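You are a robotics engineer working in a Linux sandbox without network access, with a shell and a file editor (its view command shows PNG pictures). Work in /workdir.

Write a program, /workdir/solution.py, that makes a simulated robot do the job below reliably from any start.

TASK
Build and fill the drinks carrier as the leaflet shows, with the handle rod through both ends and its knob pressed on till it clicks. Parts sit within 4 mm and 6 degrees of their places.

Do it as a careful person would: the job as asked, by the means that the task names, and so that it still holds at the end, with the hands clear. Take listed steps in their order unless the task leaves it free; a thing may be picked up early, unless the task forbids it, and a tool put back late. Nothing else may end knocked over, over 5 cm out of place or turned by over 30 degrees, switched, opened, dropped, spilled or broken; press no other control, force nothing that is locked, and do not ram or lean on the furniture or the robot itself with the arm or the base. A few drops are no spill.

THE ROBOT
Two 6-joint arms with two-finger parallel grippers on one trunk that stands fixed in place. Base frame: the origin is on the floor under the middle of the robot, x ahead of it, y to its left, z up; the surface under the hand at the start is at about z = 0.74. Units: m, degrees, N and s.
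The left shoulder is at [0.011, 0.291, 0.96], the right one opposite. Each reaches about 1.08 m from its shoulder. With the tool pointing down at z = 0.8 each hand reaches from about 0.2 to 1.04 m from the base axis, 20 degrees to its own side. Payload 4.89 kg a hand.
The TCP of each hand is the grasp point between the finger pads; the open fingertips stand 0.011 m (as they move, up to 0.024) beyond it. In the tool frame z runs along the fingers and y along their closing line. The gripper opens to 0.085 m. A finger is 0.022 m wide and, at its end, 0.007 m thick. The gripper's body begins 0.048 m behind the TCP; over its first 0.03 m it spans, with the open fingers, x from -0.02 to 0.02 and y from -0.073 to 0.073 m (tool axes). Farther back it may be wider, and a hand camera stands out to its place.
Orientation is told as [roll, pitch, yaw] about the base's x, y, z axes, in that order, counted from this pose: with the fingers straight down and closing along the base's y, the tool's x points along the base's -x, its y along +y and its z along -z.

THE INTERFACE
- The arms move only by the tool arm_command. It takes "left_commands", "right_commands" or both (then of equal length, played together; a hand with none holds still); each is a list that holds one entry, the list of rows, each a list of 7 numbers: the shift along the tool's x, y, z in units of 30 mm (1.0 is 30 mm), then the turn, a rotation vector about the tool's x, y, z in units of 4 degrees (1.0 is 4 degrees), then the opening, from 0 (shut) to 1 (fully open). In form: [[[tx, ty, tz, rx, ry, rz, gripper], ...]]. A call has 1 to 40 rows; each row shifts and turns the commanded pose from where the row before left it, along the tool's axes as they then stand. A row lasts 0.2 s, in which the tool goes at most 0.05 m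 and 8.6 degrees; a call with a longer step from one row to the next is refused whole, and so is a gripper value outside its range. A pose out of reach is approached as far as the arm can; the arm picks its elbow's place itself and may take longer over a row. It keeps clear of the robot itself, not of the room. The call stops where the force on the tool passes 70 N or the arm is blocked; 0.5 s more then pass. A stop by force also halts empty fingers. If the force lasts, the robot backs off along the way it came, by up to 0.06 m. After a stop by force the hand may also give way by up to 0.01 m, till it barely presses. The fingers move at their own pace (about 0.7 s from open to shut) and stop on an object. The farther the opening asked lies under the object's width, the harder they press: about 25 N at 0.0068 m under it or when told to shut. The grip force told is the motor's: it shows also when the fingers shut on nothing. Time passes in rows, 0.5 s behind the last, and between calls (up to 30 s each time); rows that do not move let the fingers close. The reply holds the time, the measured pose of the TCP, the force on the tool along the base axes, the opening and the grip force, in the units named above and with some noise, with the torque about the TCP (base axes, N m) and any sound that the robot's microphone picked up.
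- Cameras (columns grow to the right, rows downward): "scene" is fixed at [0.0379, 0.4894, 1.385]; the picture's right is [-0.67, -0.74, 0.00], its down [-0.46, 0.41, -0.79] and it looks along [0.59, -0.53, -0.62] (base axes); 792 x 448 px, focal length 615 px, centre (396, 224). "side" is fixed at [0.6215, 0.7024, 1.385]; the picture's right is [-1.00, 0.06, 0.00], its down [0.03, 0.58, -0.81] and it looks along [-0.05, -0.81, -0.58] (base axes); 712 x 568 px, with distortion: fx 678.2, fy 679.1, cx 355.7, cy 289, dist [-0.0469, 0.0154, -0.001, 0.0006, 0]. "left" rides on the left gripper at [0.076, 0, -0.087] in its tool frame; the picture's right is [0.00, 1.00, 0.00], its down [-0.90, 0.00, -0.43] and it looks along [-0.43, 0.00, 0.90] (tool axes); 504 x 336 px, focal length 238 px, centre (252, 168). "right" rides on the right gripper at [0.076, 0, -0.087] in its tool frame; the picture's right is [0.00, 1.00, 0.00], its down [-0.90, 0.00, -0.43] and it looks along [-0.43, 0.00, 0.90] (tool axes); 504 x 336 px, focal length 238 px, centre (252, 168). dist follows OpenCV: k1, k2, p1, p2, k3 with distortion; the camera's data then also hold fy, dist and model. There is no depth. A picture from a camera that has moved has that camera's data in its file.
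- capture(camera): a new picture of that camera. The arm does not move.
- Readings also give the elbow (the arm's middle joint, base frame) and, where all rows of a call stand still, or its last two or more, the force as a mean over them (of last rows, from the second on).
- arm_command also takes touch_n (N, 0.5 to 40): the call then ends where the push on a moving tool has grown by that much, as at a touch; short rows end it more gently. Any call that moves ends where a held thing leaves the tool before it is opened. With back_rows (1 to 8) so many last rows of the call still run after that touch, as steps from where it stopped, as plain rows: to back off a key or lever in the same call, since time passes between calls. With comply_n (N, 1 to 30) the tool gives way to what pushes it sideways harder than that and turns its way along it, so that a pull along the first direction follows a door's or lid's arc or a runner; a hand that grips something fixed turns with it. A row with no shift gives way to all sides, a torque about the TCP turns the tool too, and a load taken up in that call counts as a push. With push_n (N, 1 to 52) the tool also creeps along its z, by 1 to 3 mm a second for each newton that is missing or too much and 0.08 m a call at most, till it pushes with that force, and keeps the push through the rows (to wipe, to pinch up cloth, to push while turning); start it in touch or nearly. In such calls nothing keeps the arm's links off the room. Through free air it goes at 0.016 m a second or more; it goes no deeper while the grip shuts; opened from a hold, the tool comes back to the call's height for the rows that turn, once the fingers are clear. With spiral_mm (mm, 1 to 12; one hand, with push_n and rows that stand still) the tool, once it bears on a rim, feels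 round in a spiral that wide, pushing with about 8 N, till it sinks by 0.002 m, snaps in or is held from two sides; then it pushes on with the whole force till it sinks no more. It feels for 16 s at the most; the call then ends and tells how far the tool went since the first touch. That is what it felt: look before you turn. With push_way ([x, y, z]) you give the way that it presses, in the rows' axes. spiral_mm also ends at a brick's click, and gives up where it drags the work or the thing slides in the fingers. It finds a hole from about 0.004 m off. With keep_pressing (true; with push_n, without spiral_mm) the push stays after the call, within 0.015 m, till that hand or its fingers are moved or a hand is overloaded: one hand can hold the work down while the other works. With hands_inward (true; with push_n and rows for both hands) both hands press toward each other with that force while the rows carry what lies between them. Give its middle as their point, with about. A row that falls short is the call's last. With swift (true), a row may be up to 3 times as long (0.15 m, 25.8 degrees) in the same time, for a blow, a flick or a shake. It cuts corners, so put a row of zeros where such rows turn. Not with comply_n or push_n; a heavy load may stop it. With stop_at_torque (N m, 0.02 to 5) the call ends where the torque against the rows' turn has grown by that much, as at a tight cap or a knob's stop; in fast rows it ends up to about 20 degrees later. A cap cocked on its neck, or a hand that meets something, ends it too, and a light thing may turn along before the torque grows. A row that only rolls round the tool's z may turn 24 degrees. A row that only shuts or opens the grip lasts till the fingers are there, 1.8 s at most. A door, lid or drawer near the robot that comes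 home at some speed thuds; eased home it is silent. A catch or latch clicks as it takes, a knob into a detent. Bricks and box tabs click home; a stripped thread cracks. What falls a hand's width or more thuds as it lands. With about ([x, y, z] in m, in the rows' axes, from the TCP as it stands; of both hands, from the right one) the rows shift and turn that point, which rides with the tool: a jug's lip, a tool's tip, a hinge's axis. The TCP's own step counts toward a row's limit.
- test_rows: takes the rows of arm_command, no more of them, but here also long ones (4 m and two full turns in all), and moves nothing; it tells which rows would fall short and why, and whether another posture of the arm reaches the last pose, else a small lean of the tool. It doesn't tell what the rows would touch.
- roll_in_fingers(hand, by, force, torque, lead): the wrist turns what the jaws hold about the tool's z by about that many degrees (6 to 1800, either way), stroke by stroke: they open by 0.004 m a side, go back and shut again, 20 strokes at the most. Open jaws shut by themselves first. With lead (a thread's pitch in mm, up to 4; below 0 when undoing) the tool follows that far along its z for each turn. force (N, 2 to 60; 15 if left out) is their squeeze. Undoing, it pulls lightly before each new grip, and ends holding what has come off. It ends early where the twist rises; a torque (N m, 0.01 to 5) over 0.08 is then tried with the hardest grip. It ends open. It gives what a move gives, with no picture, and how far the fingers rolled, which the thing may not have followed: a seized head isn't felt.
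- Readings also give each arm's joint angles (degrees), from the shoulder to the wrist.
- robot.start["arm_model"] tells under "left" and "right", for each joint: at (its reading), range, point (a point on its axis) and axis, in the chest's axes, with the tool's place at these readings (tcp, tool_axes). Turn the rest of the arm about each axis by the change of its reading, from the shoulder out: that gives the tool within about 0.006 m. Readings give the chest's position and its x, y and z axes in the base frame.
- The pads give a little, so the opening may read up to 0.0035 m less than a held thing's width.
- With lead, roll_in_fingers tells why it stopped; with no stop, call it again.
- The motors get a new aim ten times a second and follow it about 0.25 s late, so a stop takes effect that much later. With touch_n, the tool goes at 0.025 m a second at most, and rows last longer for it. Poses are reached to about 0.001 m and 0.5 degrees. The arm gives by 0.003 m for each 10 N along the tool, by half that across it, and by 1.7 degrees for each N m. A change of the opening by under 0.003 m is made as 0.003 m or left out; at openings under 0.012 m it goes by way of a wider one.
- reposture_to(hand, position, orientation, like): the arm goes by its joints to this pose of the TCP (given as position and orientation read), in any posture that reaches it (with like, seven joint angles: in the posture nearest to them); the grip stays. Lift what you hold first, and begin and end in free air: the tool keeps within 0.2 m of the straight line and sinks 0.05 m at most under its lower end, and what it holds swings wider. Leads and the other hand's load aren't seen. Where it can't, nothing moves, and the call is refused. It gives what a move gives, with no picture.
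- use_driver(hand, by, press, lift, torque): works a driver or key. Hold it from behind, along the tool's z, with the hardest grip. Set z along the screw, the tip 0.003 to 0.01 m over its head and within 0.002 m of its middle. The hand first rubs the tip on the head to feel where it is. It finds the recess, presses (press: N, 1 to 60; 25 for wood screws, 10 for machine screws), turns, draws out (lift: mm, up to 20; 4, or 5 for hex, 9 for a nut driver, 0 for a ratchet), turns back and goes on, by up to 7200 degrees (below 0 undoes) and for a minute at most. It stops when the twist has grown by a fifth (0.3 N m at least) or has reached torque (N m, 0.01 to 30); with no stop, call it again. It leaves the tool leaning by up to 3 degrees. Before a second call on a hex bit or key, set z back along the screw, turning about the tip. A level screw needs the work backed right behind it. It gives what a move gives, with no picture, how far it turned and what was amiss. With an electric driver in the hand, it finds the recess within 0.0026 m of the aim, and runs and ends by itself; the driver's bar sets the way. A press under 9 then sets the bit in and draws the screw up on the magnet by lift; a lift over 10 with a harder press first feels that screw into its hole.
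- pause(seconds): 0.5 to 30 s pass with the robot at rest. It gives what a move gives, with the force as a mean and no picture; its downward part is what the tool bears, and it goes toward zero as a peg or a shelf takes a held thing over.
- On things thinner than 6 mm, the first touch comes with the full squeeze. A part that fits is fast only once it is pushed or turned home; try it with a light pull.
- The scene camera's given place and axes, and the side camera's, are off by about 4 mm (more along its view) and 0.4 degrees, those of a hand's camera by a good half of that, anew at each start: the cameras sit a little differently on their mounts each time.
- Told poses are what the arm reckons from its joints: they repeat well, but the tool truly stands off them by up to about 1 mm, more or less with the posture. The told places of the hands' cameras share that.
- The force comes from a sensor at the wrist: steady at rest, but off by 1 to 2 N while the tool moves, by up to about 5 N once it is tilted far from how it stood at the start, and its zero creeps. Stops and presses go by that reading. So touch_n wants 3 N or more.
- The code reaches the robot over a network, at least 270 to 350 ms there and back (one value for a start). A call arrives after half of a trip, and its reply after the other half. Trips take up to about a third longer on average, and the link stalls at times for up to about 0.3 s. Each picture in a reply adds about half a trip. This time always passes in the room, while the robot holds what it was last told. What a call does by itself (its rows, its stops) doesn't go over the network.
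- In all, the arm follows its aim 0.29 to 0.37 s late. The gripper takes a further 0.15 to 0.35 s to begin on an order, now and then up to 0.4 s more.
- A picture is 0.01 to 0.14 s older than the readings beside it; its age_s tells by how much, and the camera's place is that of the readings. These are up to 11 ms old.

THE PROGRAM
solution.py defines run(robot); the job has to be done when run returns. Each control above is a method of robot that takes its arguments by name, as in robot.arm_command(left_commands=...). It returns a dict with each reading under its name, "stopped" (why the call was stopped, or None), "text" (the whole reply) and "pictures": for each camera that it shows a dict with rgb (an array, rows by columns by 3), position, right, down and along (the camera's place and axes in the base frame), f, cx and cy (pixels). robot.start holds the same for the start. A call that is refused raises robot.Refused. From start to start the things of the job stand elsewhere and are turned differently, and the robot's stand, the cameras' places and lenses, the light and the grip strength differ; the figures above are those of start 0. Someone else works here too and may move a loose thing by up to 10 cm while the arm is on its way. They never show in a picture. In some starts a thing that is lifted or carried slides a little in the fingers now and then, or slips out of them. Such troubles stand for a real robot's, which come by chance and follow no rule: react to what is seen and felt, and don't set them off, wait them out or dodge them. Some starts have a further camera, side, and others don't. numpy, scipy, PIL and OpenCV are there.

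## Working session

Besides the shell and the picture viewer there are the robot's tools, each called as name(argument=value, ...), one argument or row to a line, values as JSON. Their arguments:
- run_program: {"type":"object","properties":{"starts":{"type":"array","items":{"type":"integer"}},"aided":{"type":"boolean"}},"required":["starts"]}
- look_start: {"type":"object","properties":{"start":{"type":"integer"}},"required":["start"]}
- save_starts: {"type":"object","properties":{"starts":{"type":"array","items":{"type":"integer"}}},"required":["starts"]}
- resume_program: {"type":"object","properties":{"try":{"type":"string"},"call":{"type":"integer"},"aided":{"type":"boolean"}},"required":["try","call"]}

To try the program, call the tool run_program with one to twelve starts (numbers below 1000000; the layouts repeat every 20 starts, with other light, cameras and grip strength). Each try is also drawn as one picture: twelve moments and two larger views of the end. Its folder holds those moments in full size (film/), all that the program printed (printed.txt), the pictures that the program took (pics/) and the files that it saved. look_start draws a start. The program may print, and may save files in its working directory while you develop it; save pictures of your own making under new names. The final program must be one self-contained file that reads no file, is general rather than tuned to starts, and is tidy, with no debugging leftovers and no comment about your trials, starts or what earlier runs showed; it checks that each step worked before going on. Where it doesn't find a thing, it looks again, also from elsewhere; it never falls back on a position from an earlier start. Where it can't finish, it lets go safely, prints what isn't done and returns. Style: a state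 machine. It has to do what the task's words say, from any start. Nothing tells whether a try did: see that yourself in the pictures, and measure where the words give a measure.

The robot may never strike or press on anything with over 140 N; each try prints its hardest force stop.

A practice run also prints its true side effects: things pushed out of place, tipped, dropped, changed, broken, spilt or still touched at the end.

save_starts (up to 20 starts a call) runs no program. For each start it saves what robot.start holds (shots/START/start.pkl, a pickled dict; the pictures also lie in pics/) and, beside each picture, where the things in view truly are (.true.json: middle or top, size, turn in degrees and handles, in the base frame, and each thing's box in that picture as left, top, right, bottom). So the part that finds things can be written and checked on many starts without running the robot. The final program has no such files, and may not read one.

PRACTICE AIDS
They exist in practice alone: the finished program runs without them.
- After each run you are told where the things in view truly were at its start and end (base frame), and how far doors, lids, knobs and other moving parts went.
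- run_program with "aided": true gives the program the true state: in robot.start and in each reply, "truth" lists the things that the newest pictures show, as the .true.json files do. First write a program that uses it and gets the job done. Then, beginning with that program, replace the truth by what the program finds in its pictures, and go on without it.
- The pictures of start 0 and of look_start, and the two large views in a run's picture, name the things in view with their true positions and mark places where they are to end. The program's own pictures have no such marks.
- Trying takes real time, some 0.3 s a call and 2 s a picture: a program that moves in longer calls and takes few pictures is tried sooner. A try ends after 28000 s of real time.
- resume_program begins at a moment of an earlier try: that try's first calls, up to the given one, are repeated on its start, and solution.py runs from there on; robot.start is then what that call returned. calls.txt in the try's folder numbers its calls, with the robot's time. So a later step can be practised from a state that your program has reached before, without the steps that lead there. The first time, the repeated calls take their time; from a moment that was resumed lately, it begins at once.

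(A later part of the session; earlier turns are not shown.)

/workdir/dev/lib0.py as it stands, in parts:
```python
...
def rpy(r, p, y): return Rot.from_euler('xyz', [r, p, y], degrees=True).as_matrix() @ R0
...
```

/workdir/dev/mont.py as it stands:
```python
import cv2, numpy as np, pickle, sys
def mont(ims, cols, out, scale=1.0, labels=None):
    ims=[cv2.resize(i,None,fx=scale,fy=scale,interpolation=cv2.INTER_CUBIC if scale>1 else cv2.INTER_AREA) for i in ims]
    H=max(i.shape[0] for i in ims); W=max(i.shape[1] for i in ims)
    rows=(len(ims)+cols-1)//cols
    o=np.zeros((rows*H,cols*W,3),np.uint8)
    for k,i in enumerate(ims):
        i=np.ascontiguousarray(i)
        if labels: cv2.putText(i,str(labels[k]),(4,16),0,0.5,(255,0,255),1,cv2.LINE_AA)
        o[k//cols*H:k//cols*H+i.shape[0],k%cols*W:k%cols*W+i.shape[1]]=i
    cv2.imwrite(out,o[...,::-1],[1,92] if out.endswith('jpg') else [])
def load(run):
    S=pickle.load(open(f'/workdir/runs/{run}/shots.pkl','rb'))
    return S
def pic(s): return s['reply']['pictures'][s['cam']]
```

```bash
cd /workdir; python3 -c "
import sys; sys.path.insert(0,'dev')
from mont import *; from lib0 import *
import json
ims=[];hl=[]
for s in range(20):
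    d=pickle.load(open(f'shots/{s}/start.pkl','rb'))
    o=[]
    for h in ('left','right'):
        p=d['pictures'][h]; R=rpy(*d[h+'_orientation'])
        o.append((p['rgb'].shape[:2],p['f'],p['cx'],p['cy'],p.get('dist'),np.round(R.T@(p['position']-d[h+'_position'])*1000,1).tolist(),np.round(R.T@p['along'],3).tolist()))
        hl.append(p['rgb'])
    print(s,o[0],o[1][1:2],o[1][4:], 'dist' in d['pictures']['scene'], d['arm_model']['left']['point'][0])
    T={t['name']:t for c in ('scene','side','left') for t in json.load(open(f'shots/{s}/pics/000_{c}.true.json'))['things']}
mont(hl[:20],5,'tmp/a.jpg',0.78,list(np.arange(20)//2))
mont(hl[20:],5,'tmp/b.jpg',0.78,list(np.arange(20)//2+10))
"
```

```text
0 ((336, 504), 238.0, 252.0, 168.0, None, [75.0, 0.0, -87.4], [-0.43, 0.002, 0.903]) (238.0,) (None, [75.5, 0.3, -86.5], [-0.43, 0.001, 0.903]) False [0.06, 0.42, 0.0]
1 ((336, 504), 238.0, 252.0, 168.0, None, [75.2, 0.2, -87.1], [-0.43, -0.0, 0.903]) (238.0,) (None, [76.0, 0.0, -86.4], [-0.43, 0.0, 0.903]) False [0.06, 0.42, 0.0]
2 ((336, 504), 238.0, 252.0, 168.0, None, [75.2, -0.3, -87.1], [-0.43, -0.001, 0.903]) (238.0,) (None, [75.7, 0.6, -86.4], [-0.429, -0.001, 0.903]) False [0.06, 0.42, 0.0]
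3 ((336, 504), 238.0, 252.0, 168.0, None, [76.1, -0.1, -87.1], [-0.429, -0.0, 0.904]) (238.0,) (None, [75.3, -0.2, -86.5], [-0.429, 0.0, 0.903]) False [0.06, 0.42, 0.0]
4 ((336, 504), 238.0, 252.0, 168.0, None, [75.9, -0.6, -87.1], [-0.431, -0.001, 0.902]) (238.0,) (None, [75.5, 0.4, -86.5], [-0.432, -0.001, 0.902]) False [0.06, 0.42, 0.0]
5 ((336, 504), 238.0, 252.0, 168.0, None, [75.0, 0.5, -87.1], [-0.43, -0.001, 0.903]) (238.0,) (None, [76.4, 0.2, -86.4], [-0.429, -0.001, 0.903]) False [0.06, 0.42, 0.0]
6 ((336, 504), 238.0, 252.0, 168.0, None, [76.2, 0.3, -87.2], [-0.429, -0.0, 0.903]) (238.0,) (None, [76.2, -0.7, -86.6], [-0.431, -0.001, 0.902]) False [0.06, 0.42, 0.0]
7 ((336, 504), 238.0, 252.0, 168.0, None, [76.3, -0.5, -87.2], [-0.431, -0.001, 0.903]) (238.0,) (None, [75.2, -0.3, -86.5], [-0.43, -0.001, 0.903]) False [0.06, 0.42, 0.0]
8 ((336, 504), 238.0, 252.0, 168.0, None, [76.3, 0.0, -87.4], [-0.431, -0.001, 0.902]) (238.0,) (None, [75.6, -0.4, -86.7], [-0.431, -0.002, 0.902]) False [0.06, 0.42, 0.0]
9 ((336, 504), 238.0, 252.0, 168.0, None, [75.9, 0.8, -87.3], [-0.43, 0.001, 0.903]) (238.0,) (None, [76.2, -0.3, -86.0], [-0.431, 0.002, 0.902]) False [0.06, 0.42, 0.0]
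10 ((336, 504), 238.0, 252.0, 168.0, None, [75.7, -0.9, -87.3], [-0.429, 0.001, 0.904]) (238.0,) (None, [75.3, 0.1, -86.0], [-0.428, 0.001, 0.904]) False [0.06, 0.42, 0.0]
11 ((336, 504), 238.0, 252.0, 168.0, None, [75.4, 0.6, -87.1], [-0.431, 0.0, 0.902]) (238.0,) (None, [75.9, 0.3, -86.3], [-0.431, 0.0, 0.902]) False [0.06, 0.42, 0.0]
12 ((336, 504), 238.0, 252.0, 168.0, None, [76.0, -0.4, -86.8], [-0.431, 0.001, 0.902]) (238.0,) (None, [75.0, -0.1, -86.3], [-0.431, 0.0, 0.902]) False [0.06, 0.42, 0.0]
13 ((336, 504), 238.0, 252.0, 168.0, None, [75.5, 0.3, -87.2], [-0.432, 0.0, 0.902]) (238.0,) (None, [76.3, 0.1, -86.4], [-0.432, 0.001, 0.902]) False [0.06, 0.42, 0.0]
14 ((336, 504), 238.0, 252.0, 168.0, None, [76.2, -0.4, -87.3], [-0.43, -0.001, 0.903]) (238.0,) (None, [75.1, -0.2, -86.1], [-0.431, -0.0, 0.902]) False [0.06, 0.42, 0.0]
15 ((336, 504), 238.0, 252.0, 168.0, None, [76.3, 0.7, -87.0], [-0.431, 0.001, 0.902]) (238.0,) (None, [75.6, -0.4, -86.3], [-0.431, 0.001, 0.902]) False [0.06, 0.42, 0.0]
16 ((336, 504), 238.0, 252.0, 168.0, None, [75.6, 0.4, -87.4], [-0.43, -0.001, 0.903]) (238.0,) (None, [76.1, -0.2, -86.5], [-0.431, -0.001, 0.902]) False [0.06, 0.42, 0.0]
17 ((336, 504), 238.0, 252.0, 168.0, None, [74.8, -0.2, -87.4], [-0.43, -0.0, 0.903]) (238.0,) (None, [75.9, 0.4, -86.2], [-0.431, 0.0, 0.902]) False [0.06, 0.42, 0.0]
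18 ((336, 504), 238.0, 252.0, 168.0, None, [75.4, -0.5, -87.2], [-0.431, 0.0, 0.903]) (238.0,) (None, [75.7, 0.7, -86.3], [-0.431, -0.0, 0.902]) False [0.06, 0.42, 0.0]
19 ((336, 504), 238.0, 252.0, 168.0, None, [75.5, -0.9, -87.3], [-0.43, 0.002, 0.903]) (238.0,) (None, [75.4, 0.2, -86.5], [-0.43, 0.0, 0.903]) False [0.06, 0.42, 0.0]
```

View /workdir/tmp/a.jpg

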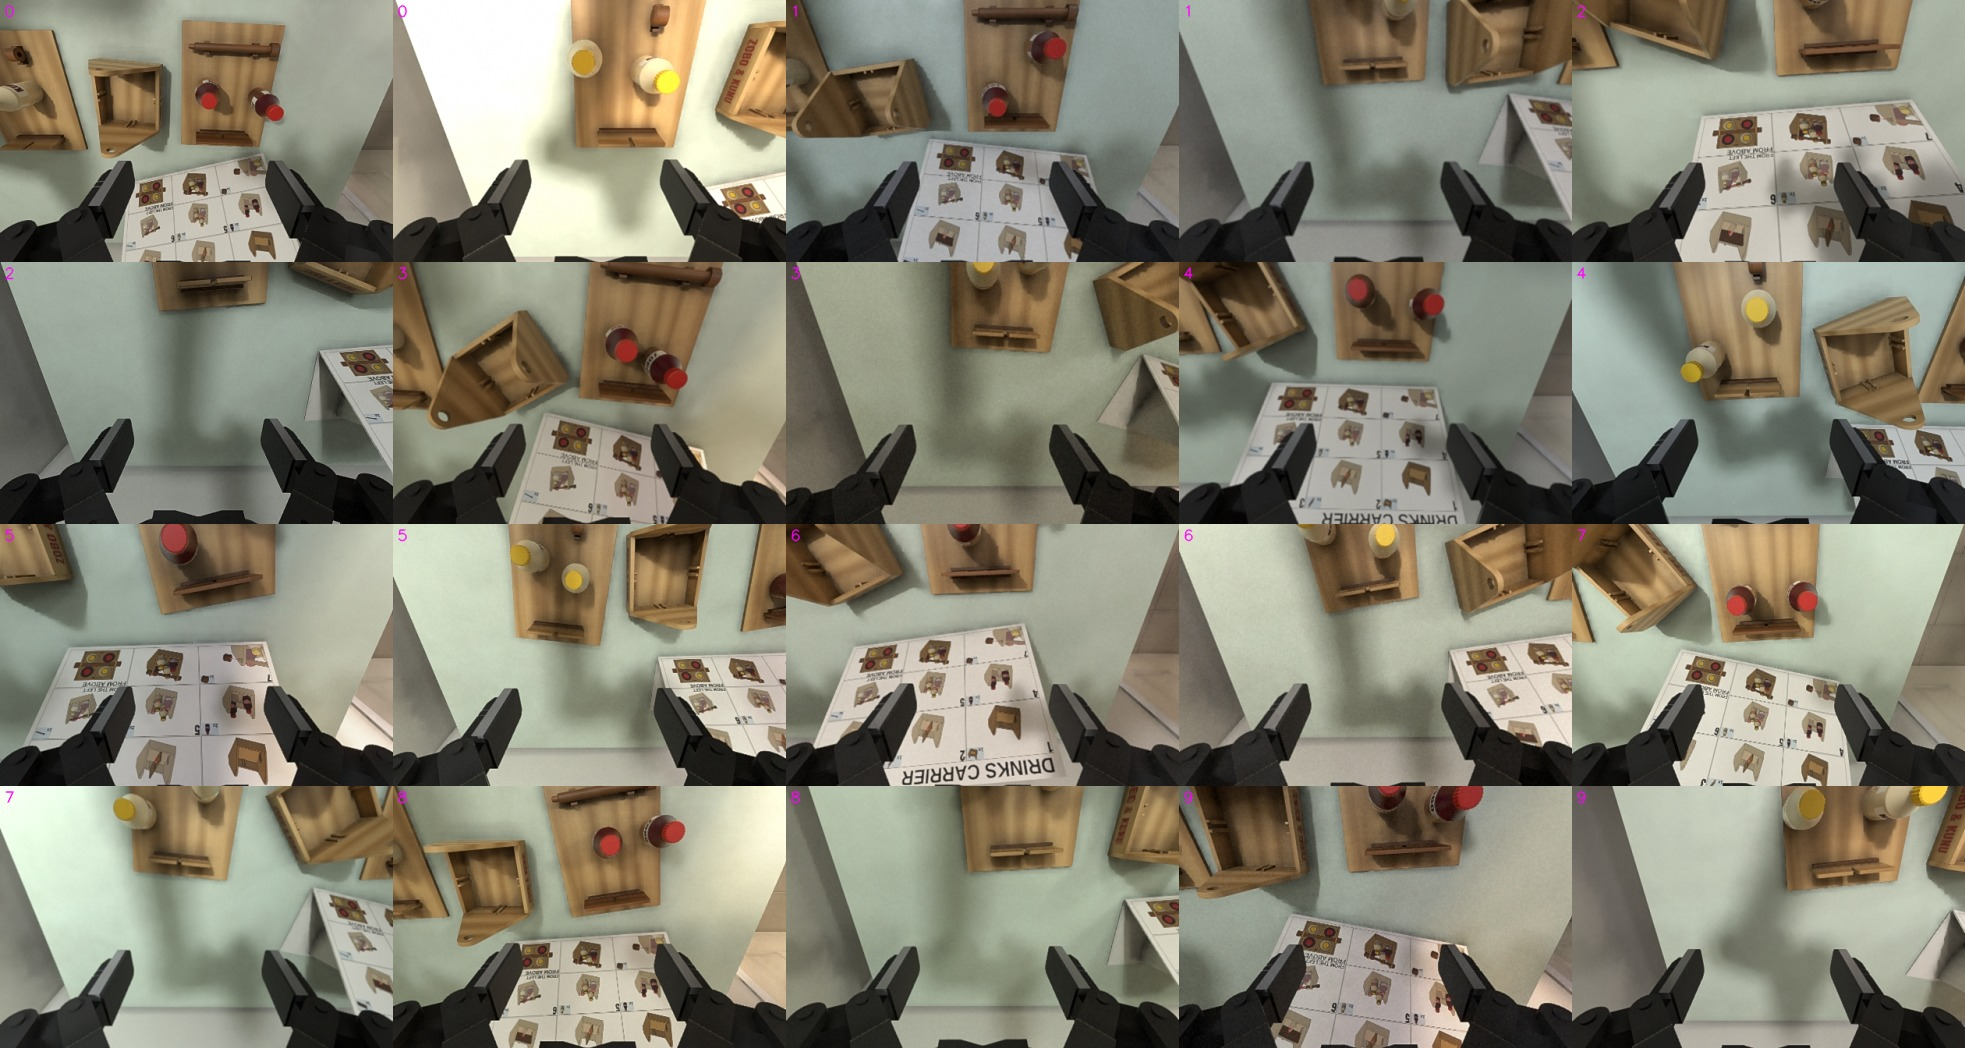

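View /workdir/tmp/b.jpg

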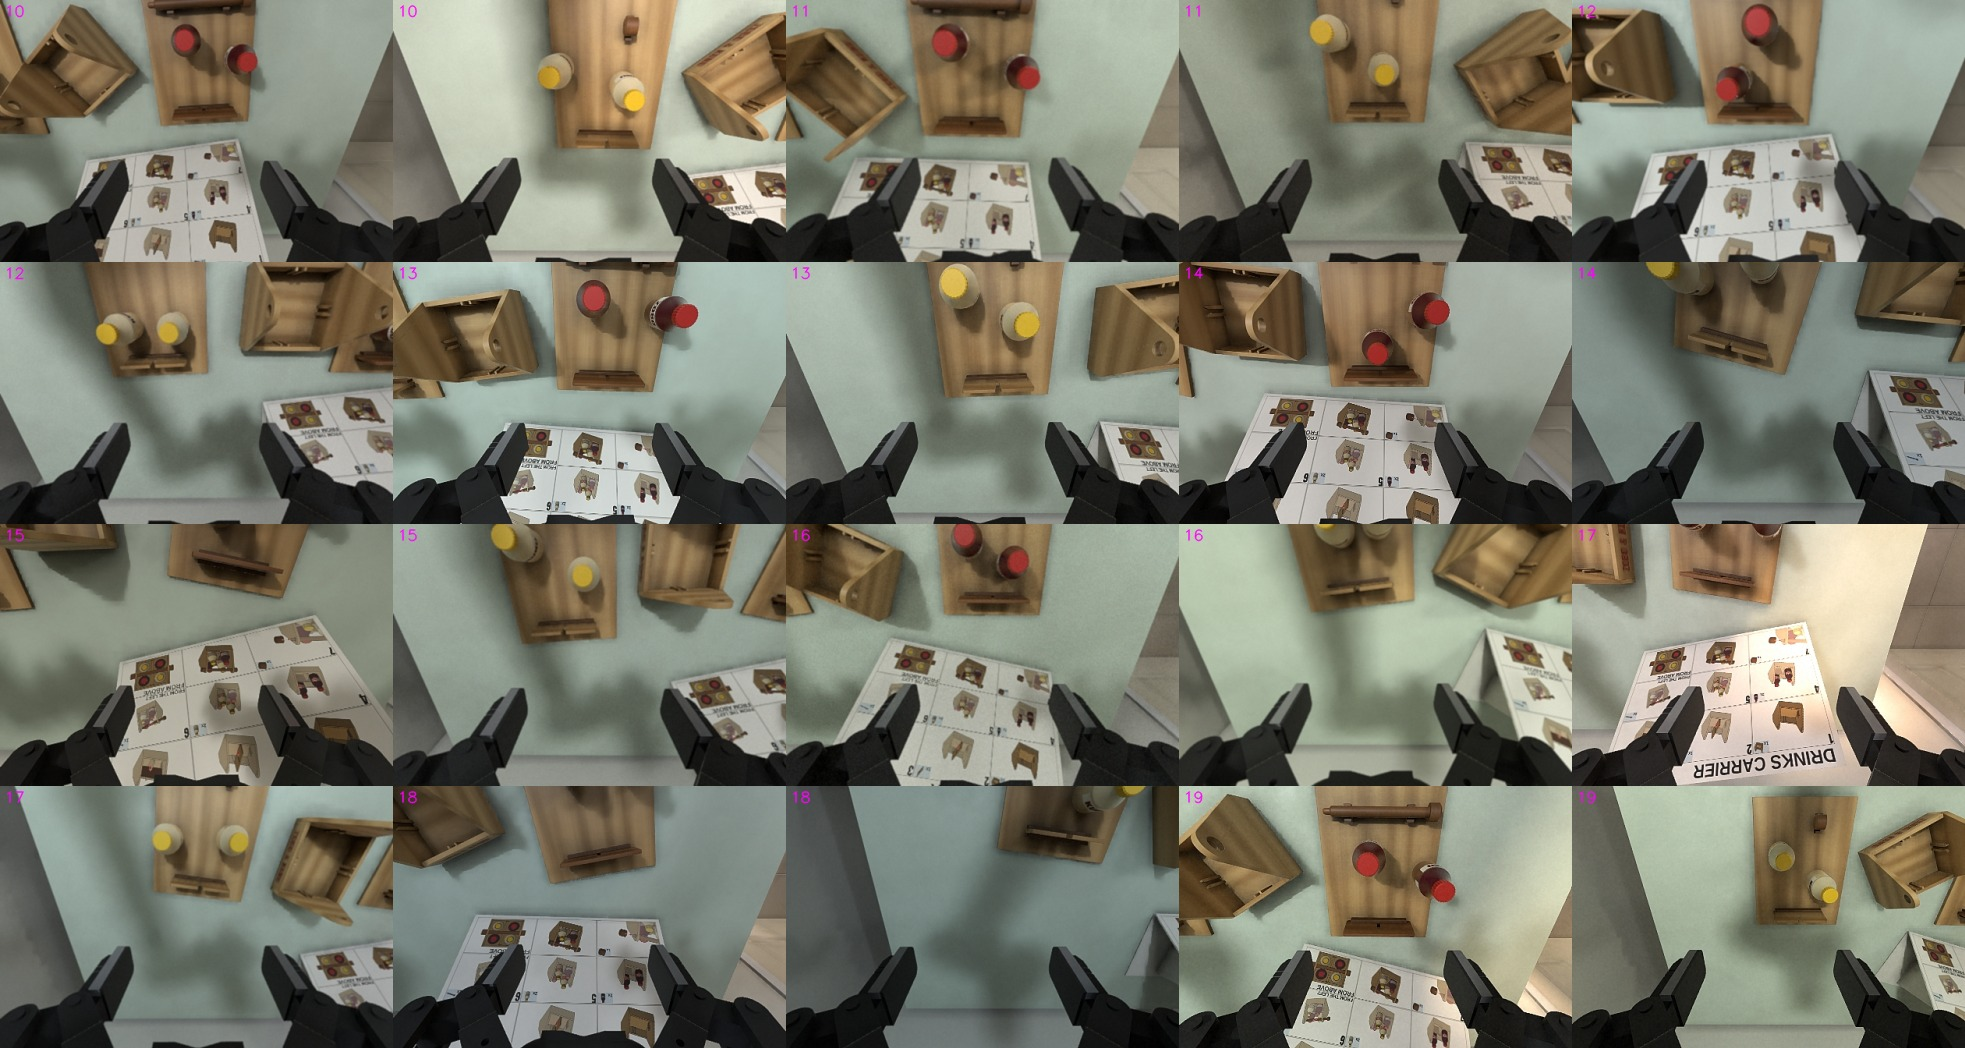

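```bash
cd /workdir; python3 -c "
import sys,re; sys.path.insert(0,'dev')
from mont import *; from lib0 import *
S=load('003_start8')
L=[l for l in open('runs/003_start8/printed.txt') if re.match(r'(hole|carrier|rod|long|short|knob|bottle) (left|right)',l)]
for s,l in zip(S[7:],L):
    g=re.findall(r'\[(.*?)\]',l); p=np.array(eval(g[1])); o=eval(g[2]); R=rpy(*o); c=pic(s)
    print(s['cam'],o,np.round(R.T@(c['position']-p)*1000,1),np.round((c['position']-p-R@[0.0756,0,-0.0868])*1000,1),np.round(R.T@c['along'],4),np.round(R.T@c['right'],4))
def g(i,gam=0.7): return (255*(pic(S[i])['rgb']/255.)**gam).astype(np.uint8)
mont([g(i,0.5)[::-1,::-1][60:270,160:340] for i in (1,3,4,6)],2,'tmp/a.jpg',4)
"; cat runs/003_start8/pics/*right.json | head -c 1200
```

```text
left (0.1, -34.6, 0.0) [ 76.1  -0.  -87.6] [-0.9 -0.   0.4] [-4.309e-01 -2.000e-04  9.024e-01] [-2.e-04  1.e+00  1.e-04]
left (0.1, -14.8, -0.1) [ 76.5  -0.2 -87.2] [-0.9 -0.2  0.2] [-4.314e-01  4.000e-04  9.021e-01] [ 5.e-04  1.e+00 -1.e-04]
left (0.0, 20.1, 0.1) [ 76.4   0.1 -86.9] [-0.7  0.1  0.4] [-0.4328 -0.0018  0.9016] [2.0e-04 1.0e+00 2.1e-03]
left (-0.3, 19.7, 90.0) [ 75.6   0.4 -87.1] [-0.4  0.1  0.3] [-0.4287 -0.0011  0.9034] [-1.e-03  1.e+00  7.e-04]
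left (0.3, -9.9, 89.9) [ 75.7   0.5 -87.4] [-0.5 -0.2  0.6] [-4.279e-01 -8.000e-04  9.038e-01] [0.0011 1.     0.0015]
left (0.0, -0.1, 45.2) [ 75.9   0.3 -87.4] [-0.4 -0.   0.6] [-0.4301 -0.0012  0.9029] [5.0e-04 1.0e+00 1.6e-03]
left (-0.4, -0.1, -45.3) [ 76.1  -0.5 -87.2] [-0.7  0.   0.4] [-0.4321  0.0016  0.9019] [ 0.0013  1.     -0.0013]
left (0.3, -9.5, -89.8) [ 75.5  -0.5 -87.2] [-0.5 -0.1  0.4] [-0.4313  0.0014  0.9022] [ 1.e-03  1.e+00 -9.e-04]
left (0.0, 19.6, -90.1) [ 75.7  -0.7 -87.1] [-0.7 -0.   0.4] [-0.4314  0.0011  0.9022] [ 1.e-03  1.e+00 -7.e-04]
left (0.0, -0.1, 9.0) [ 76.4  -0.2 -87.1] [-0.8 -0.3  0.3] [-0.4324 -0.0017  0.9017] [-3.0e-04  1.0e+00  1.8e-03]
left (0.3, -10.1, 8.8) [ 76.3  -0.3 -87.1] [-0.7 -0.4  0.2] [-4.306e-01  3.000e-04  9.026e-01] [ 2.e-04  1.e+00 -2.e-04]
left (0.0, -25.0, 8.7) [ 76.1   0.  -87.6] [-0.8 -0.1  0.5] [-4.306e-01 -6.000e-04  9.025e-01] [3.e-04 1.e+00 8.e-04]
left (0.0, 0.0, 9.0) [ 76.5   0.4 -87.3] [-0.9  0.2  0.5] [-0.4318 -0.0019  0.9019] [5.0e-04 1.0e+00 2.3e-03]
left (0.2, -0.2, 89.8) [ 75.8   0.8 -87.1] [-0.8 -0.2  0.3] [-0.4295 -0.0015  0.903 ] [1.0e-04 1.0e+00 1.7e-03]
right (0.0, 0.4, 2.9) [ 75.3  -0.4 -86.5] [ 0.3 -0.4 -0.3] [-0.4326 -0.0012  0.9016] [-2.0000e-04  1.0001e+00  1.2000e-03]
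right (0.6, 0.0, 90.1) [ 76.1  -0.2 -86.8] [ 0.2 -0.5  0. ] [-0.4298 -0.002   0.9028] [-5.e-04  1.e+00  2.e-03]
right (0.1, -30.0, 170.0) [ 76.    0.4 -87. ] [ 0.4 -0.4 -0.1] [-4.280e-01  7.000e-04  9.038e-01] [-3.e-04  1.e+00 -9.e-04]
right (-0.1, -0.2, -0.1) [ 75.5  -0.1 -86.5] [ 0.1 -0.1 -0.3] [-4.324e-01 -5.000e-04  9.017e-01] [3.e-04 1.e+00 7.e-04]
right (0.3, -25.4, -0.2) [ 75.6  -0.1 -86.4] [ 0.2 -0.1 -0.4] [-4.305e-01 -6.000e-04  9.026e-01] [0.0013 1.     0.0013]
right (0.0, -30.1, -90.0) [ 75.6   0.3 -86.3] [ 0.3 -0.2 -0.5] [-4.309e-01 -4.000e-04  9.024e-01] [-1.1e-03  1.0e+00 -2.0e-04]
right (0.0, -19.8, 89.9) [ 75.9  -0.3 -86.5] [ 0.3 -0.2 -0.4] [-4.301e-01 -7.000e-04  9.028e-01] [0.0014 1.     0.0015]
right (0.1, -34.7, 89.8) [ 76.2  -0.3 -86.8] [ 0.3 -0.5 -0.3] [-0.4294 -0.0012  0.9032] [5.0e-04 1.0e+00 1.6e-03]
{"position": [0.5753, -0.3239, 1.1427], "right": [-0.0016, 1.0, 0.0002], "down": [0.9029, 0.0013, 0.4299], "along": [0.4299, 0.0008, -0.9029], "f": 238.0, "cx": 252.0, "cy": 168.0, "age_s": 0.042}{"position": [0.4999, -0.1696, 1.071], "right": [-1.0, 0.0048, 0.0038], "down": [0.0041, 0.0811, 0.9967], "along": [0.0046, 0.9967, -0.0811], "f": 238.0, "cx": 252.0, "cy": 168.0, "age_s": 0.021}{"position": [0.4999, -0.1696, 1.071], "right": [-1.0, 0.005, 0.0038], "down": [0.0042, 0.0814, 0.9966], "along": [0.0047, 0.9966, -0.0814], "f": 238.0, "cx": 252.0, "cy": 168.0, "age_s": 0.045}{"position": [0.4999, -0.1696, 1.071], "right": [-1.0, 0.0048, 0.0038], "down": [0.0041, 0.0814, 0.9967], "along": [0.0046, 0.9967, -0.0814], "f": 238.0, "cx": 252.0, "cy": 168.0, "age_s": 0.037}{"position": [0.4999, -0.1696, 1.071], "right": [-1.0, 0.0049, 0.0038], "down": [0.0041, 0.0814, 0.9966], "along": [0.0047, 0.9966, -0.0814], "f": 238.0, "cx": 252.0, "cy": 168.0, "age_s":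 0.048}{"position": [0.4999, -0.1696, 1.071], "right": [-1.0, 0.0049, 0.0038], "down": [0.0041, 0.0814, 0.9966], "along": [0.0047, 0.9966, -0.0814], "f": 238.0, "cx": 252.0, "cy": 168.0, "age_s": 0.038}{"position": [0.5428, -0.2504,
```

View /workdir/tmp/a.jpg

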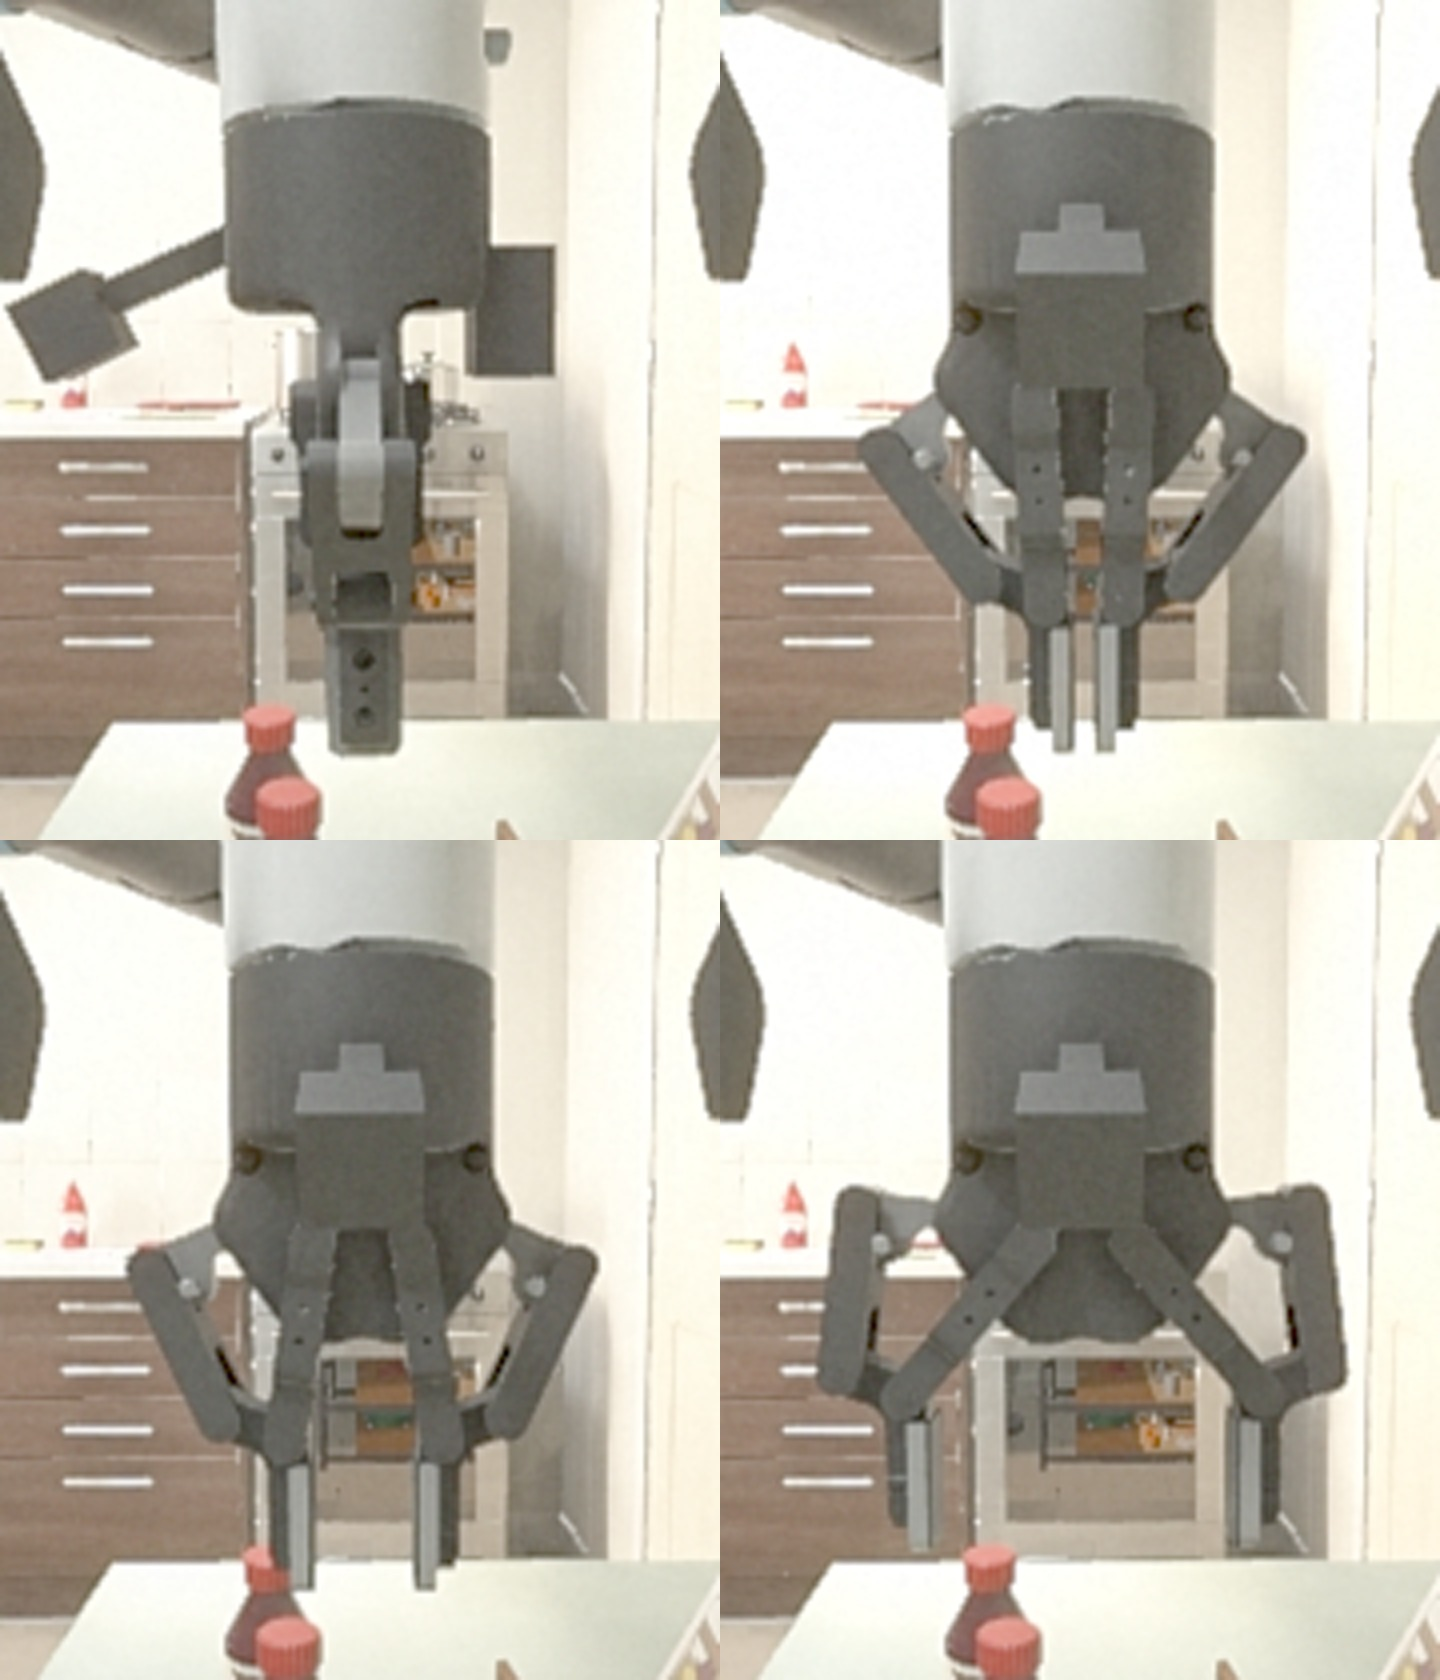

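```bash
cd /workdir; cat > dev/p1_geom.py <<'EOF'
import itertools

import cv2
import numpy as np
from scipy.spatial import ConvexHull
from scipy.spatial.transform import Rotation

X, Y, Z = np.eye(3)
DOWN = np.diag([-1.0, 1.0, -1.0])


# ---------------------------------------------------------------- poses (4 x 4 matrices)

def pose(place=(0, 0, 0), axes=None):
    m = np.eye(4)
    m[:3, 3] = place
    if axes is not None:
        m[:3, :3] = axes
    return m


def turn(axis, degrees):
    return Rotation.from_rotvec(np.radians(degrees) * np.asarray(axis, float)).as_matrix()


def spin(axis, degrees):
    return pose(axes=turn(axis, degrees))


def inverse(m):
    return pose(-m[:3, :3].T @ m[:3, 3], m[:3, :3].T)


def apply(m, points):
    return np.asarray(points, float) @ m[:3, :3].T + m[:3, 3]


def shifted(m, by):
    return pose(by) @ m


def twist(six):
    return pose(six[:3], Rotation.from_rotvec(six[3:]).as_matrix())


def difference(a, b):
    """The shift and rotation vector, in a's axes, that lead from pose a to pose b."""
    m = inverse(a) @ b
    return np.concatenate([m[:3, 3], Rotation.from_matrix(m[:3, :3]).as_rotvec()])


def apart(a, b):
    """Distance (m) and angle (degrees) between two poses."""
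    d = difference(a, b)
    return np.linalg.norm(d[:3]), np.degrees(np.linalg.norm(d[3:]))


def unit(v):
    return v / np.maximum(np.linalg.norm(v, axis=-1, keepdims=True), 1e-12)


def heading(v):
    return np.degrees(np.arctan2(v[1], v[0]))


def wrap(degrees):
    return (degrees + 180.0) % 360.0 - 180.0


def upright(x, y, z, yaw):
    return pose((x, y, z), turn(Z, yaw))


# ---------------------------------------------------------------- shapes

def corners(xs, ys, zs):
    return np.array(list(itertools.product(xs, ys, zs)), float)


def ring(radius, z, count=12):
    a = (np.arange(count) + 0.5) * 2 * np.pi / count
    return np.stack([radius * np.cos(a), radius * np.sin(a), np.full(count, z)], 1)


class Shape:
    """Convex solids, for hiding and for clearance, and the edges that a picture shows of them."""

    def __init__(self, spacing=0.003):
        self.spacing = spacing
        self.solids, self.hulls, self.profiles = [], [], []
        self.points, self.tangents = np.zeros((0, 3)), np.zeros((0, 3))
        self._skin = None

    def solid(self, vertices):
        hull = ConvexHull(vertices)
        self.hulls.append(hull)
        self.solids.append(np.unique(np.round(hull.equations, 6), axis=0))

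    def edge(self, *chain):
        chain = np.array(chain, float)
        run = np.concatenate([[0], np.cumsum(np.linalg.norm(np.diff(chain, axis=0), axis=1))])
        count = max(1, int(run[-1] / self.spacing))
        at = (np.arange(count) + 0.5) * run[-1] / count
        piece = np.searchsorted(run, at) - 1
        along = unit(chain[piece + 1] - chain[piece])
        self.points = np.vstack([self.points, chain[piece] + along * (at - run[piece])[:, None]])
        self.tangents = np.vstack([self.tangents, along])

    def box(self, xs, ys, zs, edges=True):
        c = corners(xs, ys, zs)
        self.solid(c)
        if edges:
            for i, bit in itertools.product(range(8), (1, 2, 4)):
                if not i & bit:
                    self.edge(c[i], c[i | bit])

    def lathe(self, profile):
        """A convex body of revolution about z, from (z, radius) pairs with z rising."""
        self.solid(np.vstack([ring(r, z, 16) for z, r in profile]))
        self.profiles.append(np.array(profile, float))

    def circle(self, z, radius):
        points = ring(radius, z, 32)
        self.edge(*points, points[0])

    def outline(self, eye):
        """Points and tangents of all edges as seen from eye; hidden ones are still among them."""
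        points, tangents = [self.points], [self.tangents]
        reach, bearing = max(np.hypot(eye[0], eye[1]), 1e-9), np.arctan2(eye[1], eye[0])
        for profile in self.profiles:
            slopes = np.diff(profile[:, 1]) / np.diff(profile[:, 0])
            for (z0, r0), (z1, r1), slope in zip(profile, profile[1:], slopes):
                cosine = (r0 + slope * (eye[2] - z0)) / reach
                count = int((z1 - z0) / self.spacing + 0.5)
                if abs(cosine) < 1 and count:
                    for a in bearing + np.array([-1, 1]) * np.arccos(cosine):
                        ends = np.array([[r * np.cos(a), r * np.sin(a), z] for z, r in ((z0, r0), (z1, r1))])
                        points.append(ends[0] + np.outer((np.arange(count) + 0.5) / count, ends[1] - ends[0]))
                        tangents.append(np.tile(unit(ends[1] - ends[0]), (count, 1)))
            for i, (z, r) in enumerate(profile):
                rim = ring(r, z, max(8, int(2 * np.pi * r / self.spacing)))
                out, sight = rim * [1, 1, 0] / r, eye - rim
                below = -sight[:, 2] if i == 0 else (sight * (out - slopes[i - 1] * Z)).sum(1)
                above = sight[:, 2] if i == len(slopes) else (sight * (out - slopes[i] * Z)).sum(1)
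                sharp = (i == 0 and abs(slopes[0]) < 0.4) or (i == len(slopes) and abs(slopes[-1]) < 0.4)
                seen = ((below > 0) | (above > 0)) if sharp else ((below > 0) != (above > 0))
                points.append(rim[seen])
                tangents.append(np.cross(Z, out[seen]))
        return np.vstack(points), np.vstack(tangents)

    def hides(self, eye, points, grown):
        """Which of the points the solids, grown by that much, hide from eye."""
        hidden = np.zeros(len(points), bool)
        rays = points - eye
        for planes in self.solids:
            start = planes[:, :3] @ eye + planes[:, 3] - grown
            rate = rays @ planes[:, :3].T
            t = -start / np.where(np.abs(rate) < 1e-12, 1e-12, rate)
            enter = np.where(rate < -1e-12, t, 0).max(1)
            leave = np.where(rate >= -1e-12, t, 1).min(1)
            hidden |= np.maximum(enter, 0) < np.minimum(leave, 1)
        return hidden

    def distance(self, points):
        """A lower bound of each point's distance from the solids; negative inside."""
        return np.min([(points @ p[:, :3].T + p[:, 3]).max(1) for p in self.solids], axis=0)

    def skin(self):
        """Points some 7 mm apart on the solids' surfaces."""
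        if self._skin is None:
            found = []
            for hull in self.hulls:
                found.append(hull.points[hull.vertices])
            for hull in self.hulls:
                for a, b, c in hull.points[hull.simplices]:
                    n = int(max(np.linalg.norm(b - a), np.linalg.norm(c - a), np.linalg.norm(c - b)) / 0.007) + 1
                    i, j = np.triu_indices(n + 1)
                    found.append(a + np.outer(i / n, b - a) + np.outer(1 - j / n, c - a))
            found = np.vstack(found)
            self._skin = found[np.unique(np.round(found / 0.006), axis=0, return_index=True)[1]]
        return self._skin
EOF
cat > dev/cal.py <<'EOF'
import sys; sys.path.insert(0,'/workdir/dev')
from p1_geom import *
from mont import *
from scipy.optimize import least_squares
class V:
    def __init__(s,p,hand):
        s.rgb=p['rgb']; s.hand=hand; s.f=p['f']; s.c=np.array([p['cx'],p['cy']])-0.5
        s.told=pose(p['position'],Rotation.from_matrix(np.stack([p['right'],p['down'],p['along']],1)).as_matrix())
        im=cv2.GaussianBlur(s.rgb.astype(np.float32),(0,0),0.6)
        s.gx=cv2.Sobel(im,-1,1,0)/8; s.gy=cv2.Sobel(im,-1,0,1)/8
    def proj(s,cam,P):
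        q=apply(inverse(cam),P); return q[:,:2]/q[:,2:]*s.f+s.c
def find(v,uv,n,reach):
    s=np.arange(-reach-.5,reach+.51,.5); t=n[:,::-1]*[1,-1]; d=0
    for o in(-1.5,0,1.5):
        m=((uv+o*t)[:,None]+n[:,None]*s[:,None]).astype(np.float32)
        d=d+cv2.remap(v.gx,m,None,cv2.INTER_CUBIC)*n[:,0,None,None]+cv2.remap(v.gy,m,None,cv2.INTER_CUBIC)*n[:,1,None,None]
    g=np.linalg.norm(d/3,axis=2)
    pk=(g[:,1:-1]>g[:,:-2])&(g[:,1:-1]>=g[:,2:])
    sc=pk*g[:,1:-1]/(g[:,1:-1]+8)*np.exp(-.5*(s[1:-1]/reach)**2)
    k=sc.argmax(1)+1; i=np.arange(len(k)); a,b,c=g[i,k-1],g[i,k],g[i,k+1]
    off=s[k]+.25*(a-c)/np.minimum(a-2*b+c,-1e-6)
    return off,np.where(sc.max(1)>0,b,0)
def fingers(uv): 
    u=np.abs(uv[:,0]-252); return ((uv[:,1]>192)&(u>72)&(u<125+(uv[:,1]-192)*1.3))|(uv[:,1]>322)
def calib(build,dims,free,views,T0,sig,mounts,fixmount=False,reaches=(5,4,3,2,2,1.5),out='tmp/a.jpg',crop=None,show=None,scale=1.3,cols=3):
    hands=sorted({v.hand for v in views})
    x=np.zeros(6+6*len(hands)+len(free))
    S=np.concatenate([sig]+[[1e-7]*6 if fixmount else [.003]*3+[.005]*3]*len(hands)+[[.005]*len(free)])
    def un(x):
        d=dict(dims)
        for i,k in enumerate(free): d[k]=dims[k]+x[6+6*len(hands)+i]
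        return T0@twist(x[:6]),{h:mounts[h]@twist(x[6+6*i:12+6*i]) for i,h in enumerate(hands)},d
    def resid(x,obs):
        T,M,d=un(x); sh=build(d); r=[]
        for v,P0,T0_,q,n,w in obs:
            cam=v.told@M[v.hand]; eye=apply(inverse(T),cam[:3,3]); P,Tn=sh.outline(eye)
            # nearest point of the changed shape, moved along its tangent
            from scipy.spatial import cKDTree
            j=cKDTree(np.hstack([P,Tn*.01])).query(np.hstack([P0,T0_*.01]))[1]; P1=P[j]+Tn[j]*((P0-P[j])*Tn[j]).sum(1)[:,None]
            r.append(((v.proj(cam,apply(T,P1))-q)*n).sum(1))
        return np.concatenate(r)
    for reach in reaches:
        T,M,d=un(x); sh=build(d); obs=[]
        for v in views:
            cam=v.told@M[v.hand]; eye=apply(inverse(T),cam[:3,3]); P,Tn=sh.outline(eye)
            k=~sh.hides(eye,P,-.0004); P,Tn=P[k],Tn[k]
            uv=v.proj(cam,apply(T,P)); t=unit(v.proj(cam,apply(T,P+Tn*1e-4))-uv); n=t[:,::-1]*[1,-1]
            k=~fingers(uv)&(uv>3).all(1)&(uv<[500,332]).all(1); P,Tn,uv,n=P[k],Tn[k],uv[k],n[k]
            off,g=find(v,uv,n,reach); obs.append((v,P,Tn,uv+n*off[:,None],n,np.clip((g-2)/10,0,1)))
        W=np.concatenate([o[5] for o in obs]); r=resid(x,obs)
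        J=np.stack([(resid(x+e*2e-5,obs)-r)/2e-5 if S[i]>1e-6 else 0*r for i,e in enumerate(np.eye(len(x)))],1); J[np.abs(J)>2e4]=0
        dx=np.zeros(len(x))
        for it in range(6):
            rr=r+J@dx; w=W/(1+(rr/(reach/4))**2)**1.5
            H=J.T@(J*w[:,None])+np.diag(1/S**2); dx=np.linalg.solve(H,-J.T@(w*r)-x/S**2)
        x=x+dx
    T,M,d=un(x); sd=np.sqrt(np.diag(np.linalg.inv(H)))
    rr=resid(x,obs); print('median px',np.median(np.abs(rr[W>.5])).round(3),'pose',T[:3,3].round(4),Rotation.from_matrix(T[:3,:3]).as_euler('xyz',degrees=True).round(2))
    for h in hands: e=difference(np.eye(4),M[h]); print(h,(e[:3]*1000).round(2),np.degrees(e[3:]).round(3))
    print({k:(round(float(d[k])*1000,2),round(float(sd[6+6*len(hands)+i])*1000,2)) for i,k in enumerate(free)})
    ims=[]; sh=build(d)
    for v,P,Tn,q,n,w in (obs if show is None else [obs[i] for i in show]):
        cam=v.told@M[v.hand]; uv=v.proj(cam,apply(T,P))
        im=cv2.resize((255*(v.rgb/255.)**.7).astype(np.uint8),None,fx=scale,fy=scale,interpolation=cv2.INTER_CUBIC)
        for p,ww in zip(uv,w): cv2.circle(im,tuple(np.round(((p+.5)*scale-.5)*16).astype(int).tolist()),14,(0,0,255) if ww>.2 else (255,0,255),-1,cv2.LINE_AA,4)
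        if crop:
            c=((uv.min(0)+uv.max(0))/2*scale).astype(int); w_,h_=int(crop[0]*scale/2),int(crop[1]*scale/2); im=im[max(0,c[1]-h_):c[1]+h_,max(0,c[0]-w_):c[0]+w_]
        ims.append(im)
    mont(ims,cols,out)
    return T,M,d
def views(run,idx): S=load(run); return [V(pic(S[i]),S[i]['cam']) for i in idx]
EOF
cat > dev/cal_carrier.py <<'EOF'
from cal import *
def build(d):
    s=Shape(.004); L,l,W,w,H,F=d['L'],d['l'],d['W'],d['w'],d['H'],d['F']
    He=d['He']; zc=d['top']-d['rt']; rt=d['rt']
    a0=np.arctan2(He-zc,W)+np.arccos(rt/np.hypot(W,He-zc)); a=np.linspace(a0,np.pi-a0,13)
    prof=[(W,0),(W,He)]+list(zip(rt*np.cos(a),zc+rt*np.sin(a)))+[(-W,He),(-W,0)]
    s.box((-l,l),(-w,w),(0,F),False)
    for k in(-1,1):
        s.solid([(k*x,y,z) for x in(l,L) for y,z in prof])
        s.box((-l,l),(k*w,k*W),(0,H),False)
        s.edge(*[(k*L,y,z) for y,z in prof]); s.edge(*[(k*l,y,z) for y,z in prof[1:-1]])
        s.edge((k*L,-W,0),(k*L,W,0)); s.edge((-L,k*W,0),(L,k*W,0))
        s.edge((-l,k*W,H),(l,k*W,H)); s.edge((-l,k*w,H),(l,k*w,H))
        s.edge((-l,k*w,F),(l,k*w,F)); s.edge((k*l,-w,F),(k*l,w,F))
        b=np.linspace(0,2*np.pi,33)
        for x in(l,L): s.edge(*[(k*x,d['rh']*np.cos(t),d['zh']+d['rh']*np.sin(t)) for t in b])
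    return s
D=dict(L=.079,l=.071,W=.073,w=.065,H=.052,He=.052,F=.008,top=.169,rt=.021,rh=.009,zh=.150)
vs=views('002_start8',range(10,17))+views('003_start8',range(7,16))
T,M,d=calib(build,D,list(D),vs,upright(.544,.008,.74,0),[.003,.003,.002,1e-7,1e-7,.01],{'left':np.eye(4)},show=[1,5,7,8,10,13],scale=2,crop=(330,300))
pickle.dump(M,open('/workdir/tmp/M8.pkl','wb'))
EOF
cd /workdir && time python3 dev/cal_carrier.py
```

```text
median px 0.19 pose [0.544  0.0083 0.74  ] [0.   0.   0.49]
left [0.55 2.68 2.87] [ 0.298  0.    -0.199]
{'L': (78.66, 0.12), 'l': (70.96, 0.11), 'W': (72.7, 0.11), 'w': (65.11, 0.11), 'H': (49.72, 0.29), 'He': (50.34, 0.32), 'F': (6.69, 0.3), 'top': (168.86, 0.39), 'rt': (18.79, 0.14), 'rh': (8.66, 0.09), 'zh': (150.62, 0.39)}
real	0m2.237s
user	0m2.675s
sys	0m0.273s
```

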